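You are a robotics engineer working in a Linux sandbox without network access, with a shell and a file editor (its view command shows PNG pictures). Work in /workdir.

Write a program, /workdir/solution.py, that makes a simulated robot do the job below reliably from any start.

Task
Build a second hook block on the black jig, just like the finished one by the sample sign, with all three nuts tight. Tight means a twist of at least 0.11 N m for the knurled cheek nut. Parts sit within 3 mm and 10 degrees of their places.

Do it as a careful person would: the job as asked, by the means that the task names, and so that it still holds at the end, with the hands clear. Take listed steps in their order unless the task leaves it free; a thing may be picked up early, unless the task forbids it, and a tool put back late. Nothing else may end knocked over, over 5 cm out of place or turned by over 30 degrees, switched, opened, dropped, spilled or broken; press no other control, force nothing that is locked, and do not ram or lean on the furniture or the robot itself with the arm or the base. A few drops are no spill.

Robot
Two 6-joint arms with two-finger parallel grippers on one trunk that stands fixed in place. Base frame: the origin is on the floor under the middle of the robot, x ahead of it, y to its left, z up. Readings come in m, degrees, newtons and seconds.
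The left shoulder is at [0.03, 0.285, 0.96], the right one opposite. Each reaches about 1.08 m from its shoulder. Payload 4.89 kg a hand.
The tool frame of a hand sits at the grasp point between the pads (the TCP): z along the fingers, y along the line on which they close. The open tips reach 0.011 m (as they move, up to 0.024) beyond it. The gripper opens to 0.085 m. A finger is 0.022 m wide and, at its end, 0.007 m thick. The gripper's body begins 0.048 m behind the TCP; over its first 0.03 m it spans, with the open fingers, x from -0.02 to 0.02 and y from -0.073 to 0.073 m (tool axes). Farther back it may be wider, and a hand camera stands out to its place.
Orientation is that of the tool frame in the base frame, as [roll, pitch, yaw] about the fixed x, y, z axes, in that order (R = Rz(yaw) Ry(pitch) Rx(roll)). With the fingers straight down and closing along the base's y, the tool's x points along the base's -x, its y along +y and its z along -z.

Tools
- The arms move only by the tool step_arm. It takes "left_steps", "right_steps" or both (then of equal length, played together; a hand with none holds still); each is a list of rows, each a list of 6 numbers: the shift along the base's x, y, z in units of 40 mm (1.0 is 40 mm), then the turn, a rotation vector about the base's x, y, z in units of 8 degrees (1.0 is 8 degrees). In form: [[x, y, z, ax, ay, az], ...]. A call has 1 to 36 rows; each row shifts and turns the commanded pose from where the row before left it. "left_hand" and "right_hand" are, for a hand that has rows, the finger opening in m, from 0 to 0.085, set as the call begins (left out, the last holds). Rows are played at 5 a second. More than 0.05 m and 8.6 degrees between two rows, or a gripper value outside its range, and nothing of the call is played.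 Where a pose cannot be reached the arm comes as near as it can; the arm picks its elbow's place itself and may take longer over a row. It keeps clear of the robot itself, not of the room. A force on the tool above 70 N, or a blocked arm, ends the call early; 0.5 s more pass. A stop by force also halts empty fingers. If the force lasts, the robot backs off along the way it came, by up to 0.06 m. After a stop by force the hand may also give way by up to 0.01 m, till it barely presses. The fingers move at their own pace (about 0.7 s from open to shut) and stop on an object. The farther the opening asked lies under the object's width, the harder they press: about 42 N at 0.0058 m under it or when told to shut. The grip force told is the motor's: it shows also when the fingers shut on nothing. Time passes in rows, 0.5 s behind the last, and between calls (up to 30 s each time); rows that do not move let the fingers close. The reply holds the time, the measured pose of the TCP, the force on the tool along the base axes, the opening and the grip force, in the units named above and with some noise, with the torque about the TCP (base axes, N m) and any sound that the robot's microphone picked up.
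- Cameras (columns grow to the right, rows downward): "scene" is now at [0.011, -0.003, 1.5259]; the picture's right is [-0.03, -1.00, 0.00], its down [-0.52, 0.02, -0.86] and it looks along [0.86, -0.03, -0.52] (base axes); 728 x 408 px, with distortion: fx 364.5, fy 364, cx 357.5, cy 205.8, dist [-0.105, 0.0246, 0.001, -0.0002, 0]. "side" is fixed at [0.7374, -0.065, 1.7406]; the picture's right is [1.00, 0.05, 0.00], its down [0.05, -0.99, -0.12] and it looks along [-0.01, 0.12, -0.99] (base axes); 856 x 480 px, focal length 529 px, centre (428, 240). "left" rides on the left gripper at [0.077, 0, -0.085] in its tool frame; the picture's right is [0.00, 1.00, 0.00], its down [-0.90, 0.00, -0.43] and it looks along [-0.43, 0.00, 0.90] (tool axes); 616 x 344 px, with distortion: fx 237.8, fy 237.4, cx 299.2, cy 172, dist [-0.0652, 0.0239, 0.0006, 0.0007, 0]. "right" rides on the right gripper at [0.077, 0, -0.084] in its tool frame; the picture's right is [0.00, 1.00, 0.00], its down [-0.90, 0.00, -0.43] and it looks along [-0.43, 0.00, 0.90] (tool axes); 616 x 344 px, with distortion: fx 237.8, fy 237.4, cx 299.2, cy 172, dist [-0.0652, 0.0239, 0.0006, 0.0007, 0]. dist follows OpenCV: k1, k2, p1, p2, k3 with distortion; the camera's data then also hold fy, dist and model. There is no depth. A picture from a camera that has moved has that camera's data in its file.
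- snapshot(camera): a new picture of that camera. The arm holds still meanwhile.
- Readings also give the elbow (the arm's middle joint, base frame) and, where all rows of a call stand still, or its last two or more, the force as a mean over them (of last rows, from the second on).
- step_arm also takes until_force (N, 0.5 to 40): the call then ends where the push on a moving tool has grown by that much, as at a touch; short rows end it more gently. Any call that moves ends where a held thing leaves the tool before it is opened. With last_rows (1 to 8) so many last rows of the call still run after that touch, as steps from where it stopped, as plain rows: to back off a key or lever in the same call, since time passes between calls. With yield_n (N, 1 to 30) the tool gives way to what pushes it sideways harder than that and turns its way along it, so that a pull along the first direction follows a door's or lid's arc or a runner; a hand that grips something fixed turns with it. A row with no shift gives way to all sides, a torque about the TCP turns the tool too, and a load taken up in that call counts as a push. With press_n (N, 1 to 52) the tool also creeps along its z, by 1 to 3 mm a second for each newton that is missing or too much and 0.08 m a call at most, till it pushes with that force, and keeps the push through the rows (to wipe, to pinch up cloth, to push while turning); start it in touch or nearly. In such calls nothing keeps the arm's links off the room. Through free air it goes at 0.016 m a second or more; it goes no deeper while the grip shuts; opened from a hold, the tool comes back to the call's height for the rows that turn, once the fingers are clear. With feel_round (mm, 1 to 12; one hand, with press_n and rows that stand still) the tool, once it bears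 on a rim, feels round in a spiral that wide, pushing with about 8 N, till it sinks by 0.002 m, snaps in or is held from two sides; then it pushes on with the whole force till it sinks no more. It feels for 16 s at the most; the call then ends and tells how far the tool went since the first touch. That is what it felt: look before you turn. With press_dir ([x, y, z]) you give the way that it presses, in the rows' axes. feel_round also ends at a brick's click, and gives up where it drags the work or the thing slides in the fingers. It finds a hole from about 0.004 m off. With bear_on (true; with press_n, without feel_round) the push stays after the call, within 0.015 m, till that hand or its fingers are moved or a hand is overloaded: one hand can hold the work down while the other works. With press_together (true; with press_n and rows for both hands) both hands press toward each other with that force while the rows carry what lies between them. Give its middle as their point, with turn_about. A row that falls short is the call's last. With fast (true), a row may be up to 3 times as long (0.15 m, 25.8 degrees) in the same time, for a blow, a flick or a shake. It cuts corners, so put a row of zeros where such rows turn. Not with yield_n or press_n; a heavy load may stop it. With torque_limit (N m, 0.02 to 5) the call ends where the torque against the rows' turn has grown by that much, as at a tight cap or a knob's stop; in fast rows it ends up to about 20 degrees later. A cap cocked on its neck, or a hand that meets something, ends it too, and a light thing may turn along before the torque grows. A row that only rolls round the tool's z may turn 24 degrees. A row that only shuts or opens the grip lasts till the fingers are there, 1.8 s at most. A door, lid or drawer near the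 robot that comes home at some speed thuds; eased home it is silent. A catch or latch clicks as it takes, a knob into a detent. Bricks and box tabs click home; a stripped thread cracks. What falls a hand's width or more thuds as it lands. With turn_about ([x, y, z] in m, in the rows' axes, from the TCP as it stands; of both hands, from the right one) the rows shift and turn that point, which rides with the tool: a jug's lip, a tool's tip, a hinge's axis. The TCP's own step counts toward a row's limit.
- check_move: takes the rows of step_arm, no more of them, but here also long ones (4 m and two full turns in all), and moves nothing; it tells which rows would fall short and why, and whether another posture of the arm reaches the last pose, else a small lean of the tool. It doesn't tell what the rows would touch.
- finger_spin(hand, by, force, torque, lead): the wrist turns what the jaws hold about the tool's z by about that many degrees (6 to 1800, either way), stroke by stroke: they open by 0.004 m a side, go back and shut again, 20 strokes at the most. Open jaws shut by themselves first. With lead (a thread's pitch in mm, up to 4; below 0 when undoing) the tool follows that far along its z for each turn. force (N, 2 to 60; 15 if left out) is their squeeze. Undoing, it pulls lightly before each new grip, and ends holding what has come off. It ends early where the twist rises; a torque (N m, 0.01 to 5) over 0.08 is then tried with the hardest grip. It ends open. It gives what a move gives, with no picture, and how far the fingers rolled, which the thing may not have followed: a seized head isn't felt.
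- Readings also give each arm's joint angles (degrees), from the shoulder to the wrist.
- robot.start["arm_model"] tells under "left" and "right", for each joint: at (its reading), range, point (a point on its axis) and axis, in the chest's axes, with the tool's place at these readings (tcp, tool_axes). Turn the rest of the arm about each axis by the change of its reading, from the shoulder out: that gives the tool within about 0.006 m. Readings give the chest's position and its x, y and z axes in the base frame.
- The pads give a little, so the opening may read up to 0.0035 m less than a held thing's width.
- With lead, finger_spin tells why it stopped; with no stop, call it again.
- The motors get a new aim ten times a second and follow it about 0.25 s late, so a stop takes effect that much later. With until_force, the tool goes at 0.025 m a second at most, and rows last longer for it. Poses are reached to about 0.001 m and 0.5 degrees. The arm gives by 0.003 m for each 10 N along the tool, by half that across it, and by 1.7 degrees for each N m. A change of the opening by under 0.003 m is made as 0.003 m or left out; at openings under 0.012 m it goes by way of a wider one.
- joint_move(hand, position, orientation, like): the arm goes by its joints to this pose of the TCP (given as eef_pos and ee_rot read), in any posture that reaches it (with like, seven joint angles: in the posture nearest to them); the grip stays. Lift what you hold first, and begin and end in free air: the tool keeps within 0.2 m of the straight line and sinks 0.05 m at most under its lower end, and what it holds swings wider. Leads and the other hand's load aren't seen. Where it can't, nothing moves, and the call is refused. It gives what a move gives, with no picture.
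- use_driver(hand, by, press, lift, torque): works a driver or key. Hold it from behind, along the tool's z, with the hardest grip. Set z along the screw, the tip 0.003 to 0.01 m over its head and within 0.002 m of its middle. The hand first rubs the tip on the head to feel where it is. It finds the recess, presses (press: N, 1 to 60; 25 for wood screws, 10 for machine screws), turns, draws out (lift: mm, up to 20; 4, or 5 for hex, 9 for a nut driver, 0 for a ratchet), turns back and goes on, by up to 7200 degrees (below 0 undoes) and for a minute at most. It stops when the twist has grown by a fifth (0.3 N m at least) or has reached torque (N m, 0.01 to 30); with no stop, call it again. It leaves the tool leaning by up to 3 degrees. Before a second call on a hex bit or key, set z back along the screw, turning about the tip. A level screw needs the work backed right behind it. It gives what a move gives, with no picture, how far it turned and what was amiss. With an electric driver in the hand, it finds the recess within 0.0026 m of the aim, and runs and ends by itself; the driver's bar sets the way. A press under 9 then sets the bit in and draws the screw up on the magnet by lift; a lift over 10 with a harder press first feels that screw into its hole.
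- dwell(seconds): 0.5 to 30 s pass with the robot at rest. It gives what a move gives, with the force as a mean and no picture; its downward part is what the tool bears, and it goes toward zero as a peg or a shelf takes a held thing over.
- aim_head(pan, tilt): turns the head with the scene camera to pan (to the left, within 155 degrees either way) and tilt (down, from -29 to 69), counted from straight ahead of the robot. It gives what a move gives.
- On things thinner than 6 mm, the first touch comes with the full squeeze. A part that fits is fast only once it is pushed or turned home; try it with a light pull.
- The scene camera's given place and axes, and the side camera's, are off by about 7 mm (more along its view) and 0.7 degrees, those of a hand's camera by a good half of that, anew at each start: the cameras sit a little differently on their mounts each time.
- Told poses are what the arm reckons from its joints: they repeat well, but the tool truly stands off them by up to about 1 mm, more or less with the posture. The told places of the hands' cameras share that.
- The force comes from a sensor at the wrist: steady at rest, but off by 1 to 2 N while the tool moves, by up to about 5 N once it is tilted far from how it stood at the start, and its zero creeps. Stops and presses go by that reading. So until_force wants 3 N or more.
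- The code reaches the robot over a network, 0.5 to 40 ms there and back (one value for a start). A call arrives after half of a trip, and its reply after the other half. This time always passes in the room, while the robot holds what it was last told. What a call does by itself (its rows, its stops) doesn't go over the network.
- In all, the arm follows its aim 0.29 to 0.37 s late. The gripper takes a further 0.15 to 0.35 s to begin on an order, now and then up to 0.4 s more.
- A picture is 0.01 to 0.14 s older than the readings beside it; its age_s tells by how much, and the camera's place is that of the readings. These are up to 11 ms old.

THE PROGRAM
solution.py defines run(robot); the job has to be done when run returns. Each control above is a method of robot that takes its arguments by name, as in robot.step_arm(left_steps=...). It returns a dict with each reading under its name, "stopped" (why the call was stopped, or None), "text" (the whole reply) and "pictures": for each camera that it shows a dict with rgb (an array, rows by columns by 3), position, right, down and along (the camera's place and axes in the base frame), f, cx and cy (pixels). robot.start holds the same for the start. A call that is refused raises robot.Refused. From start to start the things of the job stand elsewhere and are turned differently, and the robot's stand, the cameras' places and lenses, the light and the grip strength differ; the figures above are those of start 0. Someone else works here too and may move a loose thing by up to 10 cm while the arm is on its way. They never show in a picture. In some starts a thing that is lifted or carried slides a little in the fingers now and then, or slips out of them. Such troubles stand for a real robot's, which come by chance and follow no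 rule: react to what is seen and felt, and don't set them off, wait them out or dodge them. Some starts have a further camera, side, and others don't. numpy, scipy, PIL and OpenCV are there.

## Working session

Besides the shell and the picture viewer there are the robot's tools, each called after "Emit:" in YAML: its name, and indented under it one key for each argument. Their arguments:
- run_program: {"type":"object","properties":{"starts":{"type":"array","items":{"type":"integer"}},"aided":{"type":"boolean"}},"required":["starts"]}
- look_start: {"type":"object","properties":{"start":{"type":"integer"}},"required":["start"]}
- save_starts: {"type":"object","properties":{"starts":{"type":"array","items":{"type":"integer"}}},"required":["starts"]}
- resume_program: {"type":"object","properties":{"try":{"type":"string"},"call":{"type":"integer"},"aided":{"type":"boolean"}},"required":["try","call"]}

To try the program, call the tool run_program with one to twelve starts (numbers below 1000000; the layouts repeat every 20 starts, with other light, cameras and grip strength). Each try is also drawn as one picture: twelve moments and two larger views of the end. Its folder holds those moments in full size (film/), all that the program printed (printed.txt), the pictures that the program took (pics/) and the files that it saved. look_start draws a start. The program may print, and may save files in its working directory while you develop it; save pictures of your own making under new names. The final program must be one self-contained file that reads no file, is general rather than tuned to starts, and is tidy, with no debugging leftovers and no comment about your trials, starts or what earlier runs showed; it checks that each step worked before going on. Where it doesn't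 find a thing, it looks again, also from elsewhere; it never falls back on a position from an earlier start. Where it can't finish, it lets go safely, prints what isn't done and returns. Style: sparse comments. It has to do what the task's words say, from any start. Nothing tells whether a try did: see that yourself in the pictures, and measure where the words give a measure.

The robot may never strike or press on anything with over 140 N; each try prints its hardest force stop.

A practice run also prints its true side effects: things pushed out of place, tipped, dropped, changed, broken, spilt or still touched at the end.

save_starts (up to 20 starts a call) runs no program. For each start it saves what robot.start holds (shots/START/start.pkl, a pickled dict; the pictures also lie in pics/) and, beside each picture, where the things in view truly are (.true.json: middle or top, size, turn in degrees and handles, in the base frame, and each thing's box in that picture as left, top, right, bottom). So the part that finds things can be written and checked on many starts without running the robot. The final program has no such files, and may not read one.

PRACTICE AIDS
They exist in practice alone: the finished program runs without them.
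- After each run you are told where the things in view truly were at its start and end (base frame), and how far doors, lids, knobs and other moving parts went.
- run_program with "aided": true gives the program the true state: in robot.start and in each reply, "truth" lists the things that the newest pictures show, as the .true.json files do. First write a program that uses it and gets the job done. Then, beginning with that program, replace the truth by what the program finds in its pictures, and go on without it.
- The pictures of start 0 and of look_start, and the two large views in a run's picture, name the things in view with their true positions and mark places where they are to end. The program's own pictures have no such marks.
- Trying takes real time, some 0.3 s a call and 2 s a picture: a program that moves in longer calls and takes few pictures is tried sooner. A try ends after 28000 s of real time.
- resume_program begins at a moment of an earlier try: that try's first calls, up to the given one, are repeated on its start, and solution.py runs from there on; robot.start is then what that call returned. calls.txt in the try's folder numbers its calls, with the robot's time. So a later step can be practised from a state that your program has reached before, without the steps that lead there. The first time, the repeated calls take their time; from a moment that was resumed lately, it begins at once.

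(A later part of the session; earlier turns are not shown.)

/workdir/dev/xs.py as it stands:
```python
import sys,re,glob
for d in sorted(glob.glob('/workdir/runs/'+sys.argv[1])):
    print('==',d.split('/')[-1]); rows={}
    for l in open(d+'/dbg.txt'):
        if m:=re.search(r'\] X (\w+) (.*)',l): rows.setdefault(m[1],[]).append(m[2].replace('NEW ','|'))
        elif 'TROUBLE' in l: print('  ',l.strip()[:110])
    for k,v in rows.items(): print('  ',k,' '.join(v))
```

Emit:
run_program:
  starts: [111,236,204,206,213,217,262,207,121,101]
  aided: true

```text
start 111: the program ran to its end; ended at 1765 s after 1004 calls; force stops 0; side effects: none; picture: runs/045_start111/film.png
truly, at the start (base frame, m): small cream sheave middle [0.636, 0.174, 0.772], turned 120.0 degrees; large teal sheave middle [0.781, 0.098, 0.772], turned 2.0 degrees; hook spacer middle [0.601, 0.04, 0.764], turned 40.0 degrees; red hook middle [0.746, 0.253, 0.764], turned -15.0 degrees; hook spacer middle [0.895, 0.229, 0.764], turned 80.0 degrees; front cheek middle [0.688, 0.135, 0.77], turned -130.0 degrees; knurled cheek nut middle [0.571, 0.076, 0.765], turned 142.0 degrees; knurled cheek nut middle [0.492, -0.009, 0.765], turned 48.0 degrees; knurled cheek nut middle [0.529, 0.097, 0.765], turned 137.0 degrees; finished hook block middle [0.492, -0.151, 0.779], turned -135.0 degrees; sample sign middle [0.544, -0.198, 0.773], turned -135.0 degrees; kitchen scale tare button middle [0.526, -0.3, 0.779], slid to -0.0 (shut 0.0, open 0.002); broken mainspring middle [0.639, -0.183, 0.764], turned -135.0 degrees; kitchen scale middle [0.626, -0.322, 0.769], turned -135.0 degrees; zero button middle [0.746, -0.174, 0.783], slid to -0.0 (shut 0.0, open 0.003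); pinned back cheek middle [0.682, 0.003, 0.793], turned -135.0 degrees
truly, at the end (base frame, m): small cream sheave middle [0.716, 0.038, 0.788], turned 120.0 degrees; large teal sheave middle [0.684, 0.006, 0.788], turned 32.0 degrees; hook spacer middle [0.646, -0.033, 0.78], turned 42.0 degrees; red hook middle [0.632, -0.048, 0.788], turned -135.0 degrees; hook spacer middle [0.647, -0.033, 0.796], turned 125.0 degrees; front cheek middle [0.683, 0.004, 0.801], turned -134.0 degrees; knurled cheek nut middle [0.716, 0.038, 0.808], turned 158.0 degrees; knurled cheek nut middle [0.646, -0.033, 0.807], turned -159.0 degrees; knurled cheek nut middle [0.684, 0.006, 0.808], turned 148.0 degrees; kitchen scale tare button middle [0.526, -0.3, 0.779], slid to -0.0 (shut 0.0, open 0.002); kitchen scale middle [0.626, -0.322, 0.769], turned -135.0 degrees; sample sign middle [0.544, -0.198, 0.773], turned -135.0 degrees; finished hook block middle [0.492, -0.151, 0.779], turned -135.0 degrees; broken mainspring middle [0.639, -0.183, 0.764], turned -135.0 degrees; cheek rest middle [0.685, 0.132, 0.764], turned -130.0 degrees; zero button middle [0.746, -0.174, 0.783], slid to -0.0 (shut 0.0, open 0.003)
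truly, parts that move: kitchen scale tare button slides from 0 (shut) to 2 (open) mm: -0 at the start, -0 to -0 on the way, -0 at the end; zero button slides from 0 (shut) to 3 (open) mm: -0 at the start, -0 to -0 on the way, -0 at the end; tachometer spindle turns from 0 (shut) to 360 (open) degrees: -0 at the start, -0 to -0 on the way, -0 at the end; tachometer pointer turns from 0 (shut) to 270 (open) degrees: 0 at the start, 0 to 0 on the way, 0 at the end; smooth black clockwork motor winding square turns from 0 (shut) to -360 (open) degrees: 0 at the start, 0 to 0 on the way, 0 at the end; electric motor reversing lever turns from 0 (shut) to 28 (open) degrees: 0 at the start, 0 to 0 on the way, 0 at the end
The hook block is built: hook end nut stands 0.13 N m, wide end nut stands 0.13 N m, middle nut stands 0.13 N m
cpu 71.4

start 236: the program ran to its end; ended at 2043 s after 1284 calls; force stops 0; side effects: none; picture: runs/045_start236/film.png
truly, at the start (base frame, m): small cream sheave middle [0.88, 0.007, 0.772], turned 48.0 degrees; large teal sheave middle [0.95, 0.09, 0.772], turned -82.0 degrees; hook spacer middle [0.626, -0.043, 0.764], turned -3.0 degrees; red hook middle [0.828, 0.188, 0.764], turned 51.0 degrees; hook spacer middle [0.832, 0.1, 0.764], turned 176.0 degrees; front cheek middle [0.69, 0.03, 0.77], turned -119.0 degrees; knurled cheek nut middle [0.612, -0.1, 0.765], turned 54.0 degrees; knurled cheek nut middle [0.579, -0.07, 0.765], turned -146.0 degrees; knurled cheek nut middle [0.523, -0.132, 0.765], turned -35.0 degrees; cheek rest middle [0.688, 0.026, 0.764], turned -119.0 degrees; kitchen scale tare button middle [0.597, -0.37, 0.779], slid to -0.0 (shut 0.0, open 0.002); sample sign middle [0.615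, -0.269, 0.773], turned -135.0 degrees; kitchen scale middle [0.697, -0.392, 0.769], turned -135.0 degrees; finished hook block middle [0.563, -0.222, 0.779], turned -135.0 degrees; broken mainspring middle [0.709, -0.254, 0.764], turned -135.0 degrees; pinned back cheek middle [0.752, -0.068, 0.793], turned -135.0 degrees
truly, at the end (base frame, m): small cream sheave middle [0.785, -0.032, 0.788], turned 64.0 degrees; large teal sheave middle [0.754, -0.065, 0.788], turned -51.0 degrees; hook spacer middle [0.716, -0.104, 0.78], turned 1.0 degrees; red hook middle [0.702, -0.119, 0.788], turned -132.0 degrees; hook spacer middle [0.716, -0.104, 0.796], turned -138.0 degrees; front cheek middle [0.752, -0.067, 0.801], turned -134.0 degrees; knurled cheek nut middle [0.785, -0.032, 0.808], turned 56.0 degrees; knurled cheek nut middle [0.753, -0.065, 0.808], turned -138.0 degrees; knurled cheek nut middle [0.716, -0.104, 0.807], turned -177.0 degrees; kitchen scale tare button middle [0.597, -0.37, 0.779], slid to -0.0 (shut 0.0, open 0.002); finished hook block middle [0.563, -0.222, 0.779], turned -135.0 degrees; sample sign middle [0.615, -0.269, 0.773], turned -135.0 degrees; kitchen scale middle [0.697, -0.392, 0.769], turned -135.0 degrees; broken mainspring middle [0.709, -0.254, 0.764], turned -135.0 degrees
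truly, parts that move: kitchen scale tare button slides from 0 (shut) to 2 (open) mm: -0 at the start, -0 to -0 on the way, -0 at the end; zero button slides from 0 (shut) to 3 (open) mm: -0 at the start, -0 to -0 on the way, -0 at the end; tachometer spindle turns from 0 (shut) to 360 (open) degrees: -0 at the start, -0 to -0 on the way, -0 at the end; tachometer pointer turns from 0 (shut) to 270 (open) degrees: 0 at the start, 0 to 0 on the way, 0 at the end; smooth black clockwork motor winding square turns from 0 (shut) to -360 (open) degrees: 0 at the start, 0 to 0 on the way, 0 at the end
Trying again: the nut has been moved
The hook block is built: hook end nut stands 0.11 N m, wide end nut stands 0.11 N m, middle nut stands 0.11 N m
cpu 81.5

start 204: the program ran to its end; ended at 3470 s after 2150 calls; force stops 0; side effects: none; picture: runs/045_start204/film.png
truly, at the start (base frame, m): small cream sheave middle [0.646, 0.134, 0.772], turned -58.0 degrees; large teal sheave middle [0.811, 0.083, 0.772], turned 150.0 degrees; hook spacer middle [0.769, 0.009, 0.764], turned 123.0 degrees; red hook middle [0.841, 0.189, 0.764], turned -101.0 degrees; hook spacer middle [0.866, 0.132, 0.764], turned 5.0 degrees; front cheek middle [0.63, 0.028, 0.77], turned -134.0 degrees; knurled cheek nut middle [0.542, -0.06, 0.765], turned -112.0 degrees; knurled cheek nut middle [0.437, -0.082, 0.765], turned 133.0 degrees; knurled cheek nut middle [0.393, -0.208, 0.765], turned -141.0 degrees; finished hook block middle [0.492, -0.222, 0.779], turned -135.0 degrees; sample sign middle [0.544, -0.269, 0.773], turned -135.0 degrees; broken mainspring middle [0.639, -0.254, 0.764], turned -135.0 degrees; zero button middle [0.746, -0.244, 0.783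], slid to -0.0 (shut 0.0, open 0.003); kitchen scale tare button middle [0.526, -0.371, 0.779], slid to -0.0 (shut 0.0, open 0.002); pinned back cheek middle [0.682, -0.068, 0.793], turned -135.0 degrees; kitchen scale middle [0.626, -0.392, 0.769], turned -135.0 degrees
truly, at the end (base frame, m): small cream sheave middle [0.717, -0.033, 0.788], turned -44.0 degrees; large teal sheave middle [0.685, -0.065, 0.788], turned 164.0 degrees; hook spacer middle [0.646, -0.103, 0.78], turned 121.0 degrees; red hook middle [0.631, -0.118, 0.788], turned -135.0 degrees; hook spacer middle [0.646, -0.103, 0.796], turned 49.0 degrees; front cheek middle [0.683, -0.067, 0.801], turned -135.0 degrees; knurled cheek nut middle [0.684, -0.065, 0.807], turned 152.0 degrees; knurled cheek nut middle [0.717, -0.033, 0.808], turned 133.0 degrees; knurled cheek nut middle [0.646, -0.103, 0.807], turned 82.0 degrees; kitchen scale tare button middle [0.526, -0.371, 0.779], slid to -0.0 (shut 0.0, open 0.002); sample sign middle [0.544, -0.269, 0.773], turned -135.0 degrees; finished hook block middle [0.492, -0.222, 0.779], turned -135.0 degrees; kitchen scale middle [0.626, -0.392, 0.769], turned -135.0 degrees; broken mainspring middle [0.639, -0.254, 0.764], turned -135.0 degrees; zero button middle [0.746, -0.244, 0.783], slid to -0.0 (shut 0.0, open 0.003); hand tachometer middle [0.763, -0.233, 0.772], turned 33.0 degrees
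truly, parts that move: zero button slides from 0 (shut) to 3 (open) mm: -0 at the start, -0 to -0 on the way, -0 at the end; kitchen scale tare button slides from 0 (shut) to 2 (open) mm: -0 at the start, -0 to -0 on the way, -0 at the end; tachometer spindle turns from 0 (shut) to 360 (open) degrees: -0 at the start, -0 to -0 on the way, -0 at the end; tachometer pointer turns from 0 (shut) to 270 (open) degrees: 0 at the start, 0 to 0 on the way, 0 at the end; smooth black clockwork motor winding square turns from 0 (shut) to -360 (open) degrees: 0 at the start, 0 to 0 on the way, 0 at the end
Trying again: the teal sheave is not where it was seen
Trying again: a part slipped from the fingers
Trying again: a part slipped from the fingers
Not finished: a nut does not stand its twist; middle nut not tight
cpu 128.7

start 206: the program ran to its end; ended at 3243 s after 2017 calls; force stops 0; side effects: none; picture: runs/045_start206/film.png
truly, at the start (base frame, m): small cream sheave middle [0.877, 0.018, 0.772], turned -78.0 degrees; large teal sheave middle [0.9, 0.103, 0.772], turned -102.0 degrees; hook spacer middle [0.633, -0.228, 0.764], turned -106.0 degrees; red hook middle [0.775, 0.104, 0.764], turned 60.0 degrees; hook spacer middle [0.853, 0.149, 0.764], turned 142.0 degrees; front cheek middle [0.66, 0.017, 0.77], turned -124.0 degrees; knurled cheek nut middle [0.628, -0.1, 0.765], turned -114.0 degrees; knurled cheek nut middle [0.531, -0.16, 0.765], turned -141.0 degrees; knurled cheek nut middle [0.459, -0.146, 0.765], turned 5.0 degrees; kitchen scale tare button middle [0.562, -0.406, 0.779], slid to -0.0 (shut 0.0, open 0.002); finished hook block middle [0.528, -0.257, 0.779], turned -135.0 degrees; sample sign middle [0.58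, -0.304, 0.773], turned -135.0 degrees; kitchen scale middle [0.661, -0.428, 0.769], turned -135.0 degrees; broken mainspring middle [0.674, -0.289, 0.764], turned -135.0 degrees; cheek rest middle [0.658, 0.014, 0.764], turned -124.0 degrees; zero button middle [0.782, -0.279, 0.783], slid to -0.0 (shut 0.0, open 0.003)
truly, at the end (base frame, m): small cream sheave middle [0.751, -0.068, 0.788], turned -75.0 degrees; large teal sheave middle [0.719, -0.1, 0.788], turned -87.0 degrees; hook spacer middle [0.681, -0.139, 0.78], turned -106.0 degrees; red hook middle [0.666, -0.153, 0.787], turned -136.0 degrees; hook spacer middle [0.681, -0.139, 0.796], turned -178.0 degrees; front cheek middle [0.717, -0.102, 0.801], turned -135.0 degrees; knurled cheek nut middle [0.751, -0.068, 0.808], turned -127.0 degrees; knurled cheek nut middle [0.719, -0.101, 0.808], turned -126.0 degrees; knurled cheek nut middle [0.681, -0.139, 0.807], turned -30.0 degrees; kitchen scale tare button middle [0.562, -0.406, 0.779], slid to -0.0 (shut 0.0, open 0.002); finished hook block middle [0.528, -0.257, 0.779], turned -135.0 degrees; sample sign middle [0.58, -0.304, 0.773], turned -135.0 degrees; kitchen scale middle [0.661, -0.428, 0.769], turned -135.0 degrees; broken mainspring middle [0.674, -0.289, 0.764], turned -135.0 degrees; zero button middle [0.782, -0.279, 0.783], slid to -0.0 (shut 0.0, open 0.003)
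truly, parts that move: kitchen scale tare button slides from 0 (shut) to 2 (open) mm: -0 at the start, -0 to -0 on the way, -0 at the end; zero button slides from 0 (shut) to 3 (open) mm: -0 at the start, -0 to -0 on the way, -0 at the end; tachometer spindle turns from 0 (shut) to 360 (open) degrees: -0 at the start, -0 to -0 on the way, -0 at the end; tachometer pointer turns from 0 (shut) to 270 (open) degrees: 0 at the start, 0 to 0 on the way, 0 at the end
Trying again: the cream sheave is not where it was seen
Trying again: a part slipped from the fingers
Not finished: a nut does not stand its twist; hook end nut not tight
cpu 117.8

start 213: the program ran to its end; ended at 1856 s after 1096 calls; force stops 0; side effects: none; picture: runs/045_start213/film.png
truly, at the start (base frame, m): small cream sheave middle [0.853, 0.217, 0.772], turned -10.0 degrees; large teal sheave middle [0.807, 0.295, 0.772], turned -26.0 degrees; hook spacer middle [0.715, 0.191, 0.764], turned -117.0 degrees; red hook middle [0.67, 0.399, 0.764], turned -44.0 degrees; hook spacer middle [0.755, 0.159, 0.764], turned 13.0 degrees; front cheek middle [0.743, 0.048, 0.77], turned -93.0 degrees; knurled cheek nut middle [0.684, 0.118, 0.765], turned -36.0 degrees; knurled cheek nut middle [0.751, -0.05, 0.765], turned 12.0 degrees; knurled cheek nut middle [0.689, -0.175, 0.765], turned 96.0 degrees; finished hook block middle [0.805, -0.159, 0.779], turned -90.0 degrees; cheek rest middle [0.743, 0.044, 0.764], turned -93.0 degrees
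truly, at the end (base frame, m): small cream sheave middle [0.832, 0.144, 0.788], turned -45.0 degrees; large teal sheave middle [0.832, 0.098, 0.788], turned -87.0 degrees; hook spacer middle [0.832, 0.044, 0.78], turned -118.0 degrees; red hook middle [0.833, 0.023, 0.788], turned -89.0 degrees; hook spacer middle [0.832, 0.043, 0.796], turned -58.0 degrees; front cheek middle [0.833, 0.096, 0.801], turned -90.0 degrees; knurled cheek nut middle [0.832, 0.044, 0.807], turned 84.0 degrees; knurled cheek nut middle [0.832, 0.144, 0.807], turned 165.0 degrees; knurled cheek nut middle [0.832, 0.098, 0.807], turned -122.0 degrees
truly, parts that move: zero button slides from 0 (shut) to 3 (open) mm: -0 at the start, -0 to -0 on the way, -0 at the end; tachometer spindle turns from 0 (shut) to 360 (open) degrees: -0 at the start, -0 to -0 on the way, -0 at the end; tachometer pointer turns from 0 (shut) to 270 (open) degrees: 0 at the start, 0 to 0 on the way, 0 at the end; kitchen scale tare button slides from 0 (shut) to 2 (open) mm: -0 at the start, -0 to -0 on the way, -0 at the end; electric motor reversing lever turns from 0 (shut) to 28 (open) degrees: 0 at the start, 0 to 0 on the way, 0 at the end
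The hook block is built: hook end nut stands 0.12 N m, wide end nut stands 0.12 N m, middle nut stands 0.13 N m
cpu 71.5

start 217: the program ran to its end; ended at 1661 s after 985 calls; force stops 0; side effects: none; picture: runs/045_start217/film.png
truly, at the start (base frame, m): small cream sheave middle [0.569, 0.021, 0.772], turned -21.0 degrees; large teal sheave middle [0.895, 0.315, 0.772], turned 110.0 degrees; hook spacer middle [0.713, 0.33, 0.764], turned 163.0 degrees; red hook middle [0.743, 0.216, 0.764], turned -98.0 degrees; hook spacer middle [0.765, 0.151, 0.764], turned -122.0 degrees; front cheek middle [0.6, 0.19, 0.77], turned -129.0 degrees; knurled cheek nut middle [0.53, 0.101, 0.765], turned -154.0 degrees; knurled cheek nut middle [0.504, 0.061, 0.765], turned -141.0 degrees; knurled cheek nut middle [0.428, 0.029, 0.765], turned -82.0 degrees; kitchen scale tare button middle [0.526, -0.229, 0.779], slid to -0.0 (shut 0.0, open 0.002); sample sign middle [0.544, -0.127, 0.773], turned -135.0 degrees; finished hook block middle [0.492, -0.081, 0.779], turned -135.0 degrees; broken mainspring middle [0.639, -0.113, 0.764], turned -135.0 degrees; kitchen scale middle [0.626, -0.251, 0.769], turned -135.0 degrees; zero button middle [0.746, -0.103, 0.783], slid to -0.0 (shut 0.0, open 0.003); hand tachometer middle [0.763, -0.092, 0.772], turned 33.0 degrees
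truly, at the end (base frame, m): small cream sheave middle [0.717, 0.109, 0.788], turned -22.0 degrees; large teal sheave middle [0.684, 0.077, 0.788], turned 110.0 degrees; hook spacer middle [0.646, 0.039, 0.78], turned 161.0 degrees; red hook middle [0.631, 0.024, 0.788], turned -135.0 degrees; hook spacer middle [0.646, 0.039, 0.796], turned -93.0 degrees; front cheek middle [0.683, 0.075, 0.801], turned -136.0 degrees; knurled cheek nut middle [0.717, 0.109, 0.808], turned -137.0 degrees; knurled cheek nut middle [0.646, 0.039, 0.807], turned -9.0 degrees; knurled cheek nut middle [0.684, 0.077, 0.808], turned -62.0 degrees; kitchen scale tare button middle [0.526, -0.229, 0.779], slid to -0.0 (shut 0.0, open 0.002); kitchen scale middle [0.626, -0.251, 0.769], turned -135.0 degrees; cheek rest middle [0.597, 0.187, 0.764], turned -129.0 degrees; sample sign middle [0.544, -0.127, 0.773], turned -135.0 degrees; finished hook block middle [0.492, -0.081, 0.779], turned -135.0 degrees; broken mainspring middle [0.639, -0.113, 0.764], turned -135.0 degrees
truly, parts that move: kitchen scale tare button slides from 0 (shut) to 2 (open) mm: -0 at the start, -0 to -0 on the way, -0 at the end; zero button slides from 0 (shut) to 3 (open) mm: -0 at the start, -0 to -0 on the way, -0 at the end; tachometer spindle turns from 0 (shut) to 360 (open) degrees: -0 at the start, -0 to -0 on the way, -0 at the end; tachometer pointer turns from 0 (shut) to 270 (open) degrees: 0 at the start, 0 to 0 on the way, 0 at the end; smooth black clockwork motor winding square turns from 0 (shut) to -360 (open) degrees: 0 at the start, 0 to 0 on the way, 0 at the end; outer terminal nut turns from 0 (shut) to 360 (open) degrees: -0 at the start, -0 to -0 on the way, -0 at the end; electric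 motor reversing lever turns from 0 (shut) to 28 (open) degrees: 0 at the start, 0 to 0 on the way, 0 at the end
The hook block is built: hook end nut stands 0.15 N m, wide end nut stands 0.15 N m, middle nut stands 0.15 N m
cpu 71.2

start 262: the program ran to its end; ended at 2209 s after 1254 calls; force stops 0; side effects: none; picture: runs/045_start262/film.png
truly, at the start (base frame, m): small cream sheave middle [0.864, 0.047, 0.772], turned -130.0 degrees; large teal sheave middle [0.93, 0.08, 0.772], turned -91.0 degrees; hook spacer middle [0.95, 0.184, 0.764], turned 36.0 degrees; red hook middle [0.873, 0.143, 0.764], turned -19.0 degrees; hook spacer middle [0.94, 0.24, 0.764], turned -100.0 degrees; front cheek middle [0.743, 0.079, 0.77], turned -114.0 degrees; knurled cheek nut middle [0.646, -0.015, 0.765], turned 73.0 degrees; knurled cheek nut middle [0.676, -0.151, 0.765], turned -152.0 degrees; knurled cheek nut middle [0.55, -0.063, 0.765], turned -163.0 degrees; finished hook block middle [0.563, -0.222, 0.779], turned -135.0 degrees; sample sign middle [0.615, -0.269, 0.773], turned -135.0 degrees; kitchen scale tare button middle [0.597, -0.37, 0.779], slid to -0.0 (shut 0.0, open 0.002); broken mainspring middle [0.709, -0.254, 0.764], turned -135.0 degrees; kitchen scale middle [0.697, -0.392, 0.769], turned -135.0 degrees; zero button middle [0.817, -0.244, 0.783], slid to -0.0 (shut 0.0, open 0.003); pinned back cheek middle [0.752, -0.068, 0.793], turned -135.0 degrees
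truly, at the end (base frame, m): small cream sheave middle [0.786, -0.03, 0.788], turned -116.0 degrees; large teal sheave middle [0.753, -0.063, 0.788], turned -61.0 degrees; hook spacer middle [0.715, -0.101, 0.796], turned 79.0 degrees; red hook middle [0.701, -0.116, 0.788], turned -133.0 degrees; hook spacer middle [0.715, -0.101, 0.78], turned -85.0 degrees; front cheek middle [0.752, -0.064, 0.801], turned -135.0 degrees; knurled cheek nut middle [0.786, -0.03, 0.807], turned 62.0 degrees; knurled cheek nut middle [0.754, -0.062, 0.807], turned -171.0 degrees; knurled cheek nut middle [0.716, -0.101, 0.807], turned -163.0 degrees; kitchen scale tare button middle [0.597, -0.37, 0.779], slid to -0.0 (shut 0.0, open 0.002); finished hook block middle [0.563, -0.222, 0.779], turned -135.0 degrees; sample sign middle [0.615, -0.269, 0.773], turned -135.0 degrees; kitchen scale middle [0.697, -0.392, 0.769], turned -135.0 degrees; broken mainspring middle [0.709, -0.254, 0.764], turned -135.0 degrees
truly, parts that move: kitchen scale tare button slides from 0 (shut) to 2 (open) mm: -0 at the start, -0 to -0 on the way, -0 at the end; zero button slides from 0 (shut) to 3 (open) mm: -0 at the start, -0 to -0 on the way, -0 at the end; tachometer spindle turns from 0 (shut) to 360 (open) degrees: -0 at the start, -0 to -0 on the way, -0 at the end; tachometer pointer turns from 0 (shut) to 270 (open) degrees: 0 at the start, 0 to 0 on the way, 0 at the end; smooth black clockwork motor winding square turns from 0 (shut) to -360 (open) degrees: 0 at the start, 0 to 0 on the way, 0 at the end
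The hook block is built: hook end nut stands 0.15 N m, wide end nut stands 0.15 N m, middle nut stands 0.15 N m
cpu 78.7

start 207: the program ran to its end; ended at 1825 s after 1015 calls; force stops 0; side effects: none; picture: runs/045_start207/film.png
truly, at the start (base frame, m): small cream sheave middle [0.87, 0.385, 0.772], turned 70.0 degrees; large teal sheave middle [0.847, 0.224, 0.772], turned 28.0 degrees; hook spacer middle [0.883, 0.325, 0.764], turned -146.0 degrees; red hook middle [0.734, 0.299, 0.764], turned 140.0 degrees; hook spacer middle [0.828, 0.308, 0.764], turned -156.0 degrees; front cheek middle [0.638, 0.234, 0.77], turned -131.0 degrees; knurled cheek nut middle [0.638, 0.152, 0.765], turned -165.0 degrees; knurled cheek nut middle [0.589, 0.078, 0.765], turned -81.0 degrees; knurled cheek nut middle [0.408, -0.031, 0.765], turned 170.0 degrees; finished hook block middle [0.528, -0.045, 0.779], turned -135.0 degrees; sample sign middle [0.58, -0.092, 0.773], turned -135.0 degrees; broken mainspring middle [0.674, -0.077, 0.764], turned -135.0 degrees; cheek rest middle [0.635, 0.231, 0.764], turned -131.0 degrees; kitchen scale tare button middle [0.561, -0.194, 0.779], slid to -0.0 (shut 0.0, open 0.002); pinned back cheek middle [0.717, 0.109, 0.793], turned -135.0 degrees; zero button middle [0.782, -0.067, 0.783], slid to -0.0 (shut 0.0, open 0.003)
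truly, at the end (base frame, m): small cream sheave middle [0.753, 0.144, 0.788], turned 69.0 degrees; large teal sheave middle [0.72, 0.112, 0.788], turned 27.0 degrees; hook spacer middle [0.681, 0.074, 0.78], turned -148.0 degrees; red hook middle [0.666, 0.059, 0.788], turned -136.0 degrees; hook spacer middle [0.681, 0.074, 0.796], turned -122.0 degrees; front cheek middle [0.718, 0.11, 0.801], turned -136.0 degrees; knurled cheek nut middle [0.753, 0.144, 0.808], turned -149.0 degrees; knurled cheek nut middle [0.681, 0.074, 0.807], turned 47.0 degrees; knurled cheek nut middle [0.72, 0.112, 0.808], turned -159.0 degrees; kitchen scale tare button middle [0.561, -0.194, 0.779], slid to -0.0 (shut 0.0, open 0.002); cheek rest middle [0.635, 0.231, 0.764], turned -131.0 degrees; kitchen scale middle [0.661, -0.216, 0.769], turned -135.0 degrees; sample sign middle [0.58, -0.092, 0.773], turned -135.0 degrees; finished hook block middle [0.528, -0.045, 0.779], turned -135.0 degrees
truly, parts that move: kitchen scale tare button slides from 0 (shut) to 2 (open) mm: -0 at the start, -0 to -0 on the way, -0 at the end; zero button slides from 0 (shut) to 3 (open) mm: -0 at the start, -0 to -0 on the way, -0 at the end; tachometer spindle turns from 0 (shut) to 360 (open) degrees: -0 at the start, -0 to -0 on the way, -0 at the end; tachometer pointer turns from 0 (shut) to 270 (open) degrees: 0 at the start, 0 to 0 on the way, 0 at the end; smooth black clockwork motor winding square turns from 0 (shut) to -360 (open) degrees: 0 at the start, 0 to 0 on the way, 0 at the end; electric motor reversing lever turns from 0 (shut) to 28 (open) degrees: 0 at the start, 0 to 0 on the way, 0 at the end; smooth black motor brake lever turns from 0 (shut) to -22 (open) degrees: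 0 at the start, 0 to 0 on the way, 0 at the end
Trying again: the front cheek has slid in the fingers
The hook block is built: hook end nut stands 0.15 N m, wide end nut stands 0.15 N m, middle nut stands 0.15 N m
cpu 88.7

start 121: the program ran to its end; ended at 2453 s after 1310 calls; force stops 0; side effects: none; picture: runs/045_start121/film.png
truly, at the start (base frame, m): small cream sheave middle [0.802, 0.266, 0.772], turned 156.0 degrees; large teal sheave middle [0.942, 0.249, 0.772], turned -145.0 degrees; hook spacer middle [0.764, 0.067, 0.764], turned 101.0 degrees; red hook middle [0.768, 0.201, 0.764], turned 91.0 degrees; hook spacer middle [0.882, 0.147, 0.764], turned -32.0 degrees; front cheek middle [0.848, 0.024, 0.77], turned -82.0 degrees; knurled cheek nut middle [0.778, -0.071, 0.765], turned -93.0 degrees; knurled cheek nut middle [0.864, -0.112, 0.765], turned 128.0 degrees; knurled cheek nut middle [0.816, -0.309, 0.765], turned -43.0 degrees; finished hook block middle [0.905, -0.259, 0.779], turned -90.0 degrees
truly, at the end (base frame, m): small cream sheave middle [0.929, 0.035, 0.788], turned 123.0 degrees; large teal sheave middle [0.927, -0.011, 0.788], turned 177.0 degrees; hook spacer middle [0.925, -0.065, 0.78], turned 80.0 degrees; red hook middle [0.923, -0.086, 0.788], turned -95.0 degrees; hook spacer middle [0.925, -0.065, 0.796], turned -67.0 degrees; front cheek middle [0.927, -0.013, 0.801], turned -92.0 degrees; knurled cheek nut middle [0.925, -0.065, 0.807], turned 45.0 degrees; knurled cheek nut middle [0.929, 0.035, 0.808], turned 146.0 degrees; knurled cheek nut middle [0.927, -0.011, 0.808], turned 2.0 degrees
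truly, parts that move: zero button slides from 0 (shut) to 3 (open) mm: -0 at the start, -0 to -0 on the way, -0 at the end; tachometer spindle turns from 0 (shut) to 360 (open) degrees: -0 at the start, -0 to -0 on the way, -0 at the end; tachometer pointer turns from 0 (shut) to 270 (open) degrees: 0 at the start, 0 to 0 on the way, 0 at the end; kitchen scale tare button slides from 0 (shut) to 2 (open) mm: -0 at the start, -0 to -0 on the way, -0 at the end; outer terminal nut turns from 0 (shut) to 360 (open) degrees: -0 at the start, -0 to -0 on the way, -0 at the end; smooth black clockwork motor winding square turns from 0 (shut) to -360 (open) degrees: 0 at the start, 0 to 0 on the way, 0 at the end; smooth black clockwork motor drive shaft turns from 0 (shut) to 360 (open) degrees: 0 at the start, 0 to 0 on the way, 0 at the end
Trying again: the teal sheave has slid in the fingers
Trying again: the teal sheave has slid in the fingers
Trying again: the teal sheave has slid in the fingers
The hook block is built: hook end nut stands 0.15 N m, wide end nut stands 0.15 N m, middle nut stands 0.15 N m
cpu 137.5

start 101: the program ran to its end; ended at 2918 s after 1573 calls; force stops 0; side effects: hb back was pushed out of place; picture: runs/045_start101/film.png
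truly, at the start (base frame, m): small cream sheave middle [0.802, 0.266, 0.772], turned 156.0 degrees; large teal sheave middle [0.942, 0.249, 0.772], turned -145.0 degrees; hook spacer middle [0.764, 0.067, 0.764], turned 101.0 degrees; red hook middle [0.768, 0.201, 0.764], turned 91.0 degrees; hook spacer middle [0.882, 0.147, 0.764], turned -32.0 degrees; front cheek middle [0.848, 0.024, 0.77], turned -82.0 degrees; knurled cheek nut middle [0.778, -0.071, 0.765], turned -93.0 degrees; knurled cheek nut middle [0.864, -0.112, 0.765], turned 128.0 degrees; knurled cheek nut middle [0.816, -0.309, 0.765], turned -43.0 degrees; cheek rest middle [0.849, 0.02, 0.764], turned -82.0 degrees; pinned back cheek middle [0.93, -0.016, 0.793], turned -90.0 degrees; iron assembly jig middle [0.93, -0.016, 0.769], turned -90.0 degrees
truly, at the end (base frame, m): small cream sheave middle [0.87, 0.002, 0.776], turned -56.0 degrees; large teal sheave middle [0.871, 0.048, 0.776], turned 10.0 degrees; hook spacer middle [0.872, 0.102, 0.767], turned -98.0 degrees; red hook middle [0.871, 0.123, 0.775], turned 91.0 degrees; hook spacer middle [0.871, 0.103, 0.783], turned 120.0 degrees; front cheek middle [0.869, 0.05, 0.789], turned 89.0 degrees; knurled cheek nut middle [0.87, 0.102, 0.794], turned 135.0 degrees; knurled cheek nut middle [0.868, 0.002, 0.795], turned 103.0 degrees; knurled cheek nut middle [0.869, 0.048, 0.795], turned -87.0 degrees
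truly, parts that move: zero button slides from 0 (shut) to 3 (open) mm: -0 at the start, -0 to -0 on the way, -0 at the end; tachometer spindle turns from 0 (shut) to 360 (open) degrees: -0 at the start, -0 to -0 on the way, -0 at the end; tachometer pointer turns from 0 (shut) to 270 (open) degrees: 0 at the start, 0 to 0 on the way, 0 at the end; kitchen scale tare button slides from 0 (shut) to 2 (open) mm: -0 at the start, -0 to -0 on the way, -0 at the end; smooth black clockwork motor winding square turns from 0 (shut) to -360 (open) degrees: 0 at the start, 0 to 0 on the way, 0 at the end
Trying again: something is in the hand's way
Trying again: a part slipped from the fingers
Trying again: the nut is not between the fingers
Trying again: a part slipped from the fingers
Trying again: the nut is not between the fingers
Trying again: the nut is not between the fingers
Trying again: the jig can't be made out
Trying again: the jig can't be made out
Trying again: the jig can't be made out
Trying again: the jig is not where it was seen
Not finished: the jig can't be made out; hook end nut not tight; wide end nut not tight; middle nut not tight
cpu 337.2
```

```bash
cd /workdir; cp solution.py dev/old/dev045.py; cp dev/old/final_a.py solution.py; python3 dev/xs.py '045*' | cut -c1-900
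```

```text
== 045_start101
   [927] !!! TROUBLE something is in the hand's way [928.8, -9.5, 836.6] 28.4
   [1120] !!! TROUBLE a part slipped from the fingers [924.3, 41.8, 830.0] 11.9
   [1177] !!! TROUBLE the nut is not between the fingers [937.7, 6.8, 828.8] 11.9
   [1238] !!! TROUBLE a part slipped from the fingers [924.5, 0.8, 831.4] 6.9
   [1303] !!! TROUBLE the nut is not between the fingers [902.5, 2.5, 829.1] 11.6
   [1371] !!! TROUBLE the nut is not between the fingers [885.5, 0.2, 826.1] 11.6
   [1413] !!! TROUBLE the jig can't be made out [819.9, 199.9, 1020.2] 85.1
   [1454] !!! TROUBLE the jig can't be made out [820.1, 200.0, 1020.3] 85.1
   [1495] !!! TROUBLE the jig can't be made out [820.0, 199.9, 1019.8] 85.1
   [1529] !!! TROUBLE the jig is not where it was seen [876.3, 4.5, 851.5] 12.5
   [1571] !!! TROUBLE the jig can't be made out [820.4, 200.6, 1020.3] 85.1
   hook |r15 T4.23>0/32 S0.17>127/02 g0.1 C>198/02 C>263/02 |r15 g0.0 S0.16>262/02 g0.1 C>296/01 C>-44/67
   wide |l20 T4.95>0/02 S0.19>126/02 g0.2 C>159/02 C>166/02 |l15 g2.3 |l25 g-0.0 S0.17>?/ g-4.4 |r20 g0.3 |l15 g1.4 S0.17>?/ g-4.0 |l10 g0.5 S0.17>?/ g-4.9
   midd |r20 T5.06>0/02 S0.18>130/02 g0.1 C>202/02 |r20 g-0.1 S0.18>203/02 g-0.1 C>229/02 C>241/02
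== 045_start111
   hook |l0 T4.57>0/03 S0.10>37/00 g-0.4 P>37/00 C>125/00 C>173/00 |l0 g-0.2 S0.17>173/00 g-0.3 C>199/00 C>209/00 |l0 Pro0.13>209/00 |l0 UNDO 25N 8+@207 11+@207 13+@208 16-@207
   wide |l0 T5.25>0/00 S0.16>1/00 g0.8 C>1/00 C>1/00 |l0 g0.7 S0.17>1/00 g0.6 C>1/00 C>1/00 |l0 Pro0.13>0/00 |l0 UNDO 26N 8+@-1 11+@-3 13+@-5 16-@-16
   midd |l0 T5.33>0/00 S0.17>0/00 g0.7 C>0/00 C>0/00 |l0 g0.8 S0.22>0/00 g0.5 C>0/00 C>0/00 |l0 Pro0.13>-1/00 |l0 UNDO 25N 8+@-1 11+@0 13-@-2 16-@-12
== 045_start121
   [83] !!! TROUBLE the teal sheave has slid in the fingers [915.2, -21.5, 848.7] 49.6
   [122] !!! TROUBLE the teal sheave has slid in the fingers [915.9, -22.9, 847.9] 49.6
   [162] !!! TROUBLE the teal sheave has slid in the fingers [916.2, -22.8, 848.1] 49.6
   hook |r15 T4.31>0/03 S0.15>49/00 g-0.7 P>50/00 C>133/00 C>190/00 |r15 g-0.8 S0.21>189/00 g-0.7 C>200/00 C>224/00 |r10 Pro0.15>223/00 |r15 UNDO 36N 8+@223 11+@223 13+@223 16+@222
   wide |l20 T5.27>0/00 S0.20>0/00 g0.3 C>0/00 C>-1/00 |l15 g0.3 S0.20>1/00 g0.5 C>1/00 C>0/00 |l20 Pro0.15>0/00 |l20 UNDO 36N 8+@-1 11+@-4 13+@-6 16-@-19
   midd |r20 T4.84>0/00 S0.18>0/00 g0.1 C>0/00 C>0/00 |r20 g0.0 S0.21>1/00 g0.1 C>1/00 C>1/00 |r20 Pro0.15>2/00 |r20 UNDO 35N 8+@-1 11+@-7 13-@-19 16-@-31
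== 045_start204
   [72] !!! TROUBLE the teal sheave is not where it was seen [877.7, 64.6, 845.6] 64.7
   [429] !!! TROUBLE a part slipped from the fingers [644.3, -69.3, 845.9] 10.9
   [606] !!! TROUBLE a part slipped from the fingers [613.0, -72.9, 848.8] 11.2
   hook |r0 T4.60>0/32 S0.11>-12/10 g-0.1 P>-6/10 C>66/11 C>99/11 |r0 g-0.1 S0.15>98/00 g-0.1 P>98/00 C>130/00 C>143/00 |r0 Pro0.11>142/00 |r0 Pro0.11>141/00 |r0 Pro0.11>140/00 |r0 Pro0.11>139/00 |r0 Pro0.11>138/00
   wide |l0 T5.22>0/10 S0.17>-2/00 g0.8 C>0/00 C>-1/00 |l0 g0.7 S0.16>0/00 g0.6 P>0/00 C>0/00 C>0/00 |l0 Pro0.11>-1/00 |l0 Pro0.11>-1/00 |l0 Pro0.11>-1/00 |l0 Pro0.11>-1/00 |l0 Pro0.11>-1/00
   midd |l0 T-0.04>0/00 S0.01>125/00 g0.1 P>154/00 C>234/00 C>-46/00 |l0 g-0.1 S0.02>71/00 g-0.1 P>80/00 C>163/00 C>247/00 |l0 Pro0.00>282/00 |l0 g-0.5 S0.02>42/00 g-0.1 P>62/00 C>145/00 C>227/00 |l0 Pro0.00>262/00 |l0 g-0.3 S0.01>33/00 g-0.1 P>35/00 C>122/00 C>204/00 |l0 Pro0.00>240/00 |l0 g0.1 S0.01>9/00 g-0.1 P>35/00 C>120/00 C>206/00 |l0 Pro0.00>241/00 |l0 g-0.2 S0.03>1/00 g-0.1 P>42/00 C>124/00 C>208/00 |l0 Pro0.00>243/00
== 045_start206
   [53] !!! TROUBLE the cream sheave is not where it was seen [901.7, 18.1, 849.4] 44.5
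   [205] !!! TROUBLE a part slipped from the fingers [519.0, -138.6, 846.4] 10.9
   hook |r0 T0.31>0/03 S0.03>130/22 g0.3 P>159/02 C>247/31 C>-24/21 |r0 g-0.0 S0.00>96/02 g0.1 P>115/12 C>203/11 C>292/11 |r0 Pro0.00>-32/12 |r0 g0.2 S0.04>86/02 g0.2 P>144/02 C>233/02 C>-39/12 |r0 Pro0.00>-3/12 |r0 g0.1 S0.03>119/02 g-0.1 P>160/02 C>248/12 C>-26/02 |r0 Pro0.00>10/12 |r0 g0.2 S0.02>141/02 g0.1 P>194/02 C>283/12 C>13/02 |r0 Pro0.00>49/02 |r0 g-0.1 S0.02>181/02 g-0.0 P>238/02 C>-28/02 C>64/12 |r0 Pro0.00>100/12
   wide |l0 T5.30>0/21 S0.18>1/02 g0.5 C>1/02 C>1/02 |l0 g0.4 S0.21>2/12 g0.4 C>1/02 C>1/02 |l0 Pro0.13>-1/12 |l0 Pro0.13>0/12 |l0 Pro0.13>14/12 |l0 Pro0.13>14/02 |l0 Pro0.13>14/12
   midd |r0 T5.27>0/02 S0.20>1/02 g0.5 C>0/12 C>0/02 |r0 g0.6 S0.19>1/02 g0.6 C>1/02 C>1/02 |r0 Pro0.13>0/12 |r0 Pro0.13>0/12 |r0 Pro0.13>0/12 |r0 Pro0.13>0/02 |r0 Pro0.13>0/12
== 045_start207
   [159] !!! TROUBLE the front cheek has slid in the fingers [712.5, 189.4, 839.9] 34.8
   hook |l0 T4.40>0/14 S0.17>54/00 g-0.2 C>139/00 C>217/00 |l0 g-0.4 S0.22>216/00 g-0.5 C>234/00 C>233/00 |l0 Pro0.15>232/00 |l0 UNDO 39N 8+@232 11+@232 13+@232 16+@232
   wide |l0 T5.28>0/00 S0.24>1/00 g0.3 C>1/00 C>1/00 |l0 g0.3 S0.28>1/00 g0.5 C>1/00 C>2/00 |l0 Pro0.15>-1/00 |l0 UNDO 39N 8+@-1 11+@-3 13+@-5 16-@-17
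   midd |l0 T5.18>0/00 S0.24>0/00 g0.4 C>0/00 C>0/00 |l0 g0.4 S0.19>1/00 g0.3 C>1/00 C>1/00 |l0 Pro0.15>-1/00 |l0 UNDO 39N 8+@-1 11+@-3 13+@-6 16-@-18
== 045_start213
   hook |l0 T4.78>0/32 S0.13>123/02 g0.6 P>123/02 C>170/02 C>196/02 |l0 g0.4 S0.17>195/02 g0.4 C>229/02 C>240/02 |l0 Pro0.12>241/02 |l0 UNDO 25N 8+@241 11+@240 13+@240 16+@240
   wide |l0 T5.48>0/02 S0.12>118/02 g0.6 P>119/02 C>156/02 C>183/02 |l0 g0.5 S0.16>182/02 g0.5 C>205/02 C>208/02 |l0 Pro0.12>208/02 |l0 UNDO 25N 8+@208 11-@207 13+@208 16-@207
   midd |l0 T5.68>0/02 S0.12>123/02 g0.5 P>125/02 C>195/02 C>198/02 |l0 g0.7 S0.17>198/02 g0.5 C>232/02 C>235/02 |l0 Pro0.13>234/02 |l0 UNDO 24N 8+@235 11+@235 13-@233 16-@233
== 045_start217
   hook |l0 T4.40>0/13 S0.13>44/00 g-0.2 P>48/00 C>130/00 C>186/00 |l0 g-0.2 S0.16>186/00 g-0.2 C>211/00 C>230/00 |l0 Pro0.15>229/00 |l0 UNDO 29N 8+@229 11+@229 13+@228 16+@228
   wide |l0 T5.60>0/00 S0.19>0/00 g0.6 C>0/00 C>0/00 |l0 g0.8 S0.16>1/00 g0.7 C>1/00 C>1/00 |l0 Pro0.15>0/00 |l0 UNDO 30N 8+@-1 11+@-3 13+@-6 16-@-18
   midd |l0 T5.30>0/00 S0.19>0/00 g0.7 C>0/00 C>0/00 |l0 g0.8 S0.22>0/00 g0.7 C>0/00 C>0/00 |l0 Pro0.15>0/00 |l0 UNDO 30N 8+@-2 11+@-5 13+@-10 16-@-21
== 045_start236
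   [407] !!! TROUBLE the nut has been moved [578.4, -71.8, 790.2] 33.6
   hook |r0 T4.68>0/02 S0.09>27/00 g-0.2 P>50/00 C>106/00 C>132/00 |r0 g-0.2 S0.14>131/00 g-0.3 P>131/00 C>139/00 C>145/00 |r0 Pro0.11>144/00 |r0 UNDO 18N 8+@144 11+@144 13-@142 16-@142
   wide |l0 T5.65>0/00 S0.15>0/00 g0.8 P>0/00 C>0/00 C>0/00 |l0 g0.8 S0.14>0/00 g0.8 P>0/00 C>-1/00 C>-1/00 |l0 Pro0.11>-1/00 |l0 UNDO 19N 8+@-1 11+@-2 13-@-2 16+@-2
   midd |l0 T5.51>0/00 S0.13>1/00 g0.9 P>0/00 C>1/00 C>1/00 |l0 g0.6 S0.12>1/00 g0.7 P>1/00 C>0/00 C>1/00 |l0 Pro0.11>-1/00 |l0 UNDO 19N 8+@0 11+@-1 13+@-1 16-@-5
== 045_start262
   hook |r0 T4.66>0/03 S0.18>125/02 g0.5 C>210/02 C>277/02 |r0 g0.2 S0.19>277/02 g0.4 C>-46/02 C>-39/02 |r0 Pro0.00>-4/00 |r0 g0.0 S0.17>21/00 g0.1 C>21/00 C>21/00 |r0 Pro0.15>19/00 |r0 Pro0.15>19/00 |r0 UNDO 36N 8+@18 11+@16 13+@11 16-@0
   wide |l0 T5.38>0/02 S0.14>128/02 g0.3 P>130/02 C>198/02 C>227/02 |l0 g0.3 S0.19>227/02 g0.3 C>252/01 C>266/01 |l0 Pro0.15>264/00 |l0 Pro0.00>-60/00 |l0 g-0.2 S0.17>7/00 g-0.1 C>13/00 C>12/00 |l0 Pro0.15>12/00 |l0 UNDO 36N 8+@13 11+@13 13+@13 16+@11
   midd |l0 T5.41>0/02 S0.15>132/02 g0.4 P>138/02 C>226/02 C>257/02 |l0 g0.4 S0.18>256/02 g0.5 C>292/01 C>-40/00 |l0 Pro0.15>-42/00 |l0 Pro0.15>-8/00 |l0 Pro0.15>15/00 |l0 UNDO 36N 8+@15 11+@12 13-@1 16-@-12
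```

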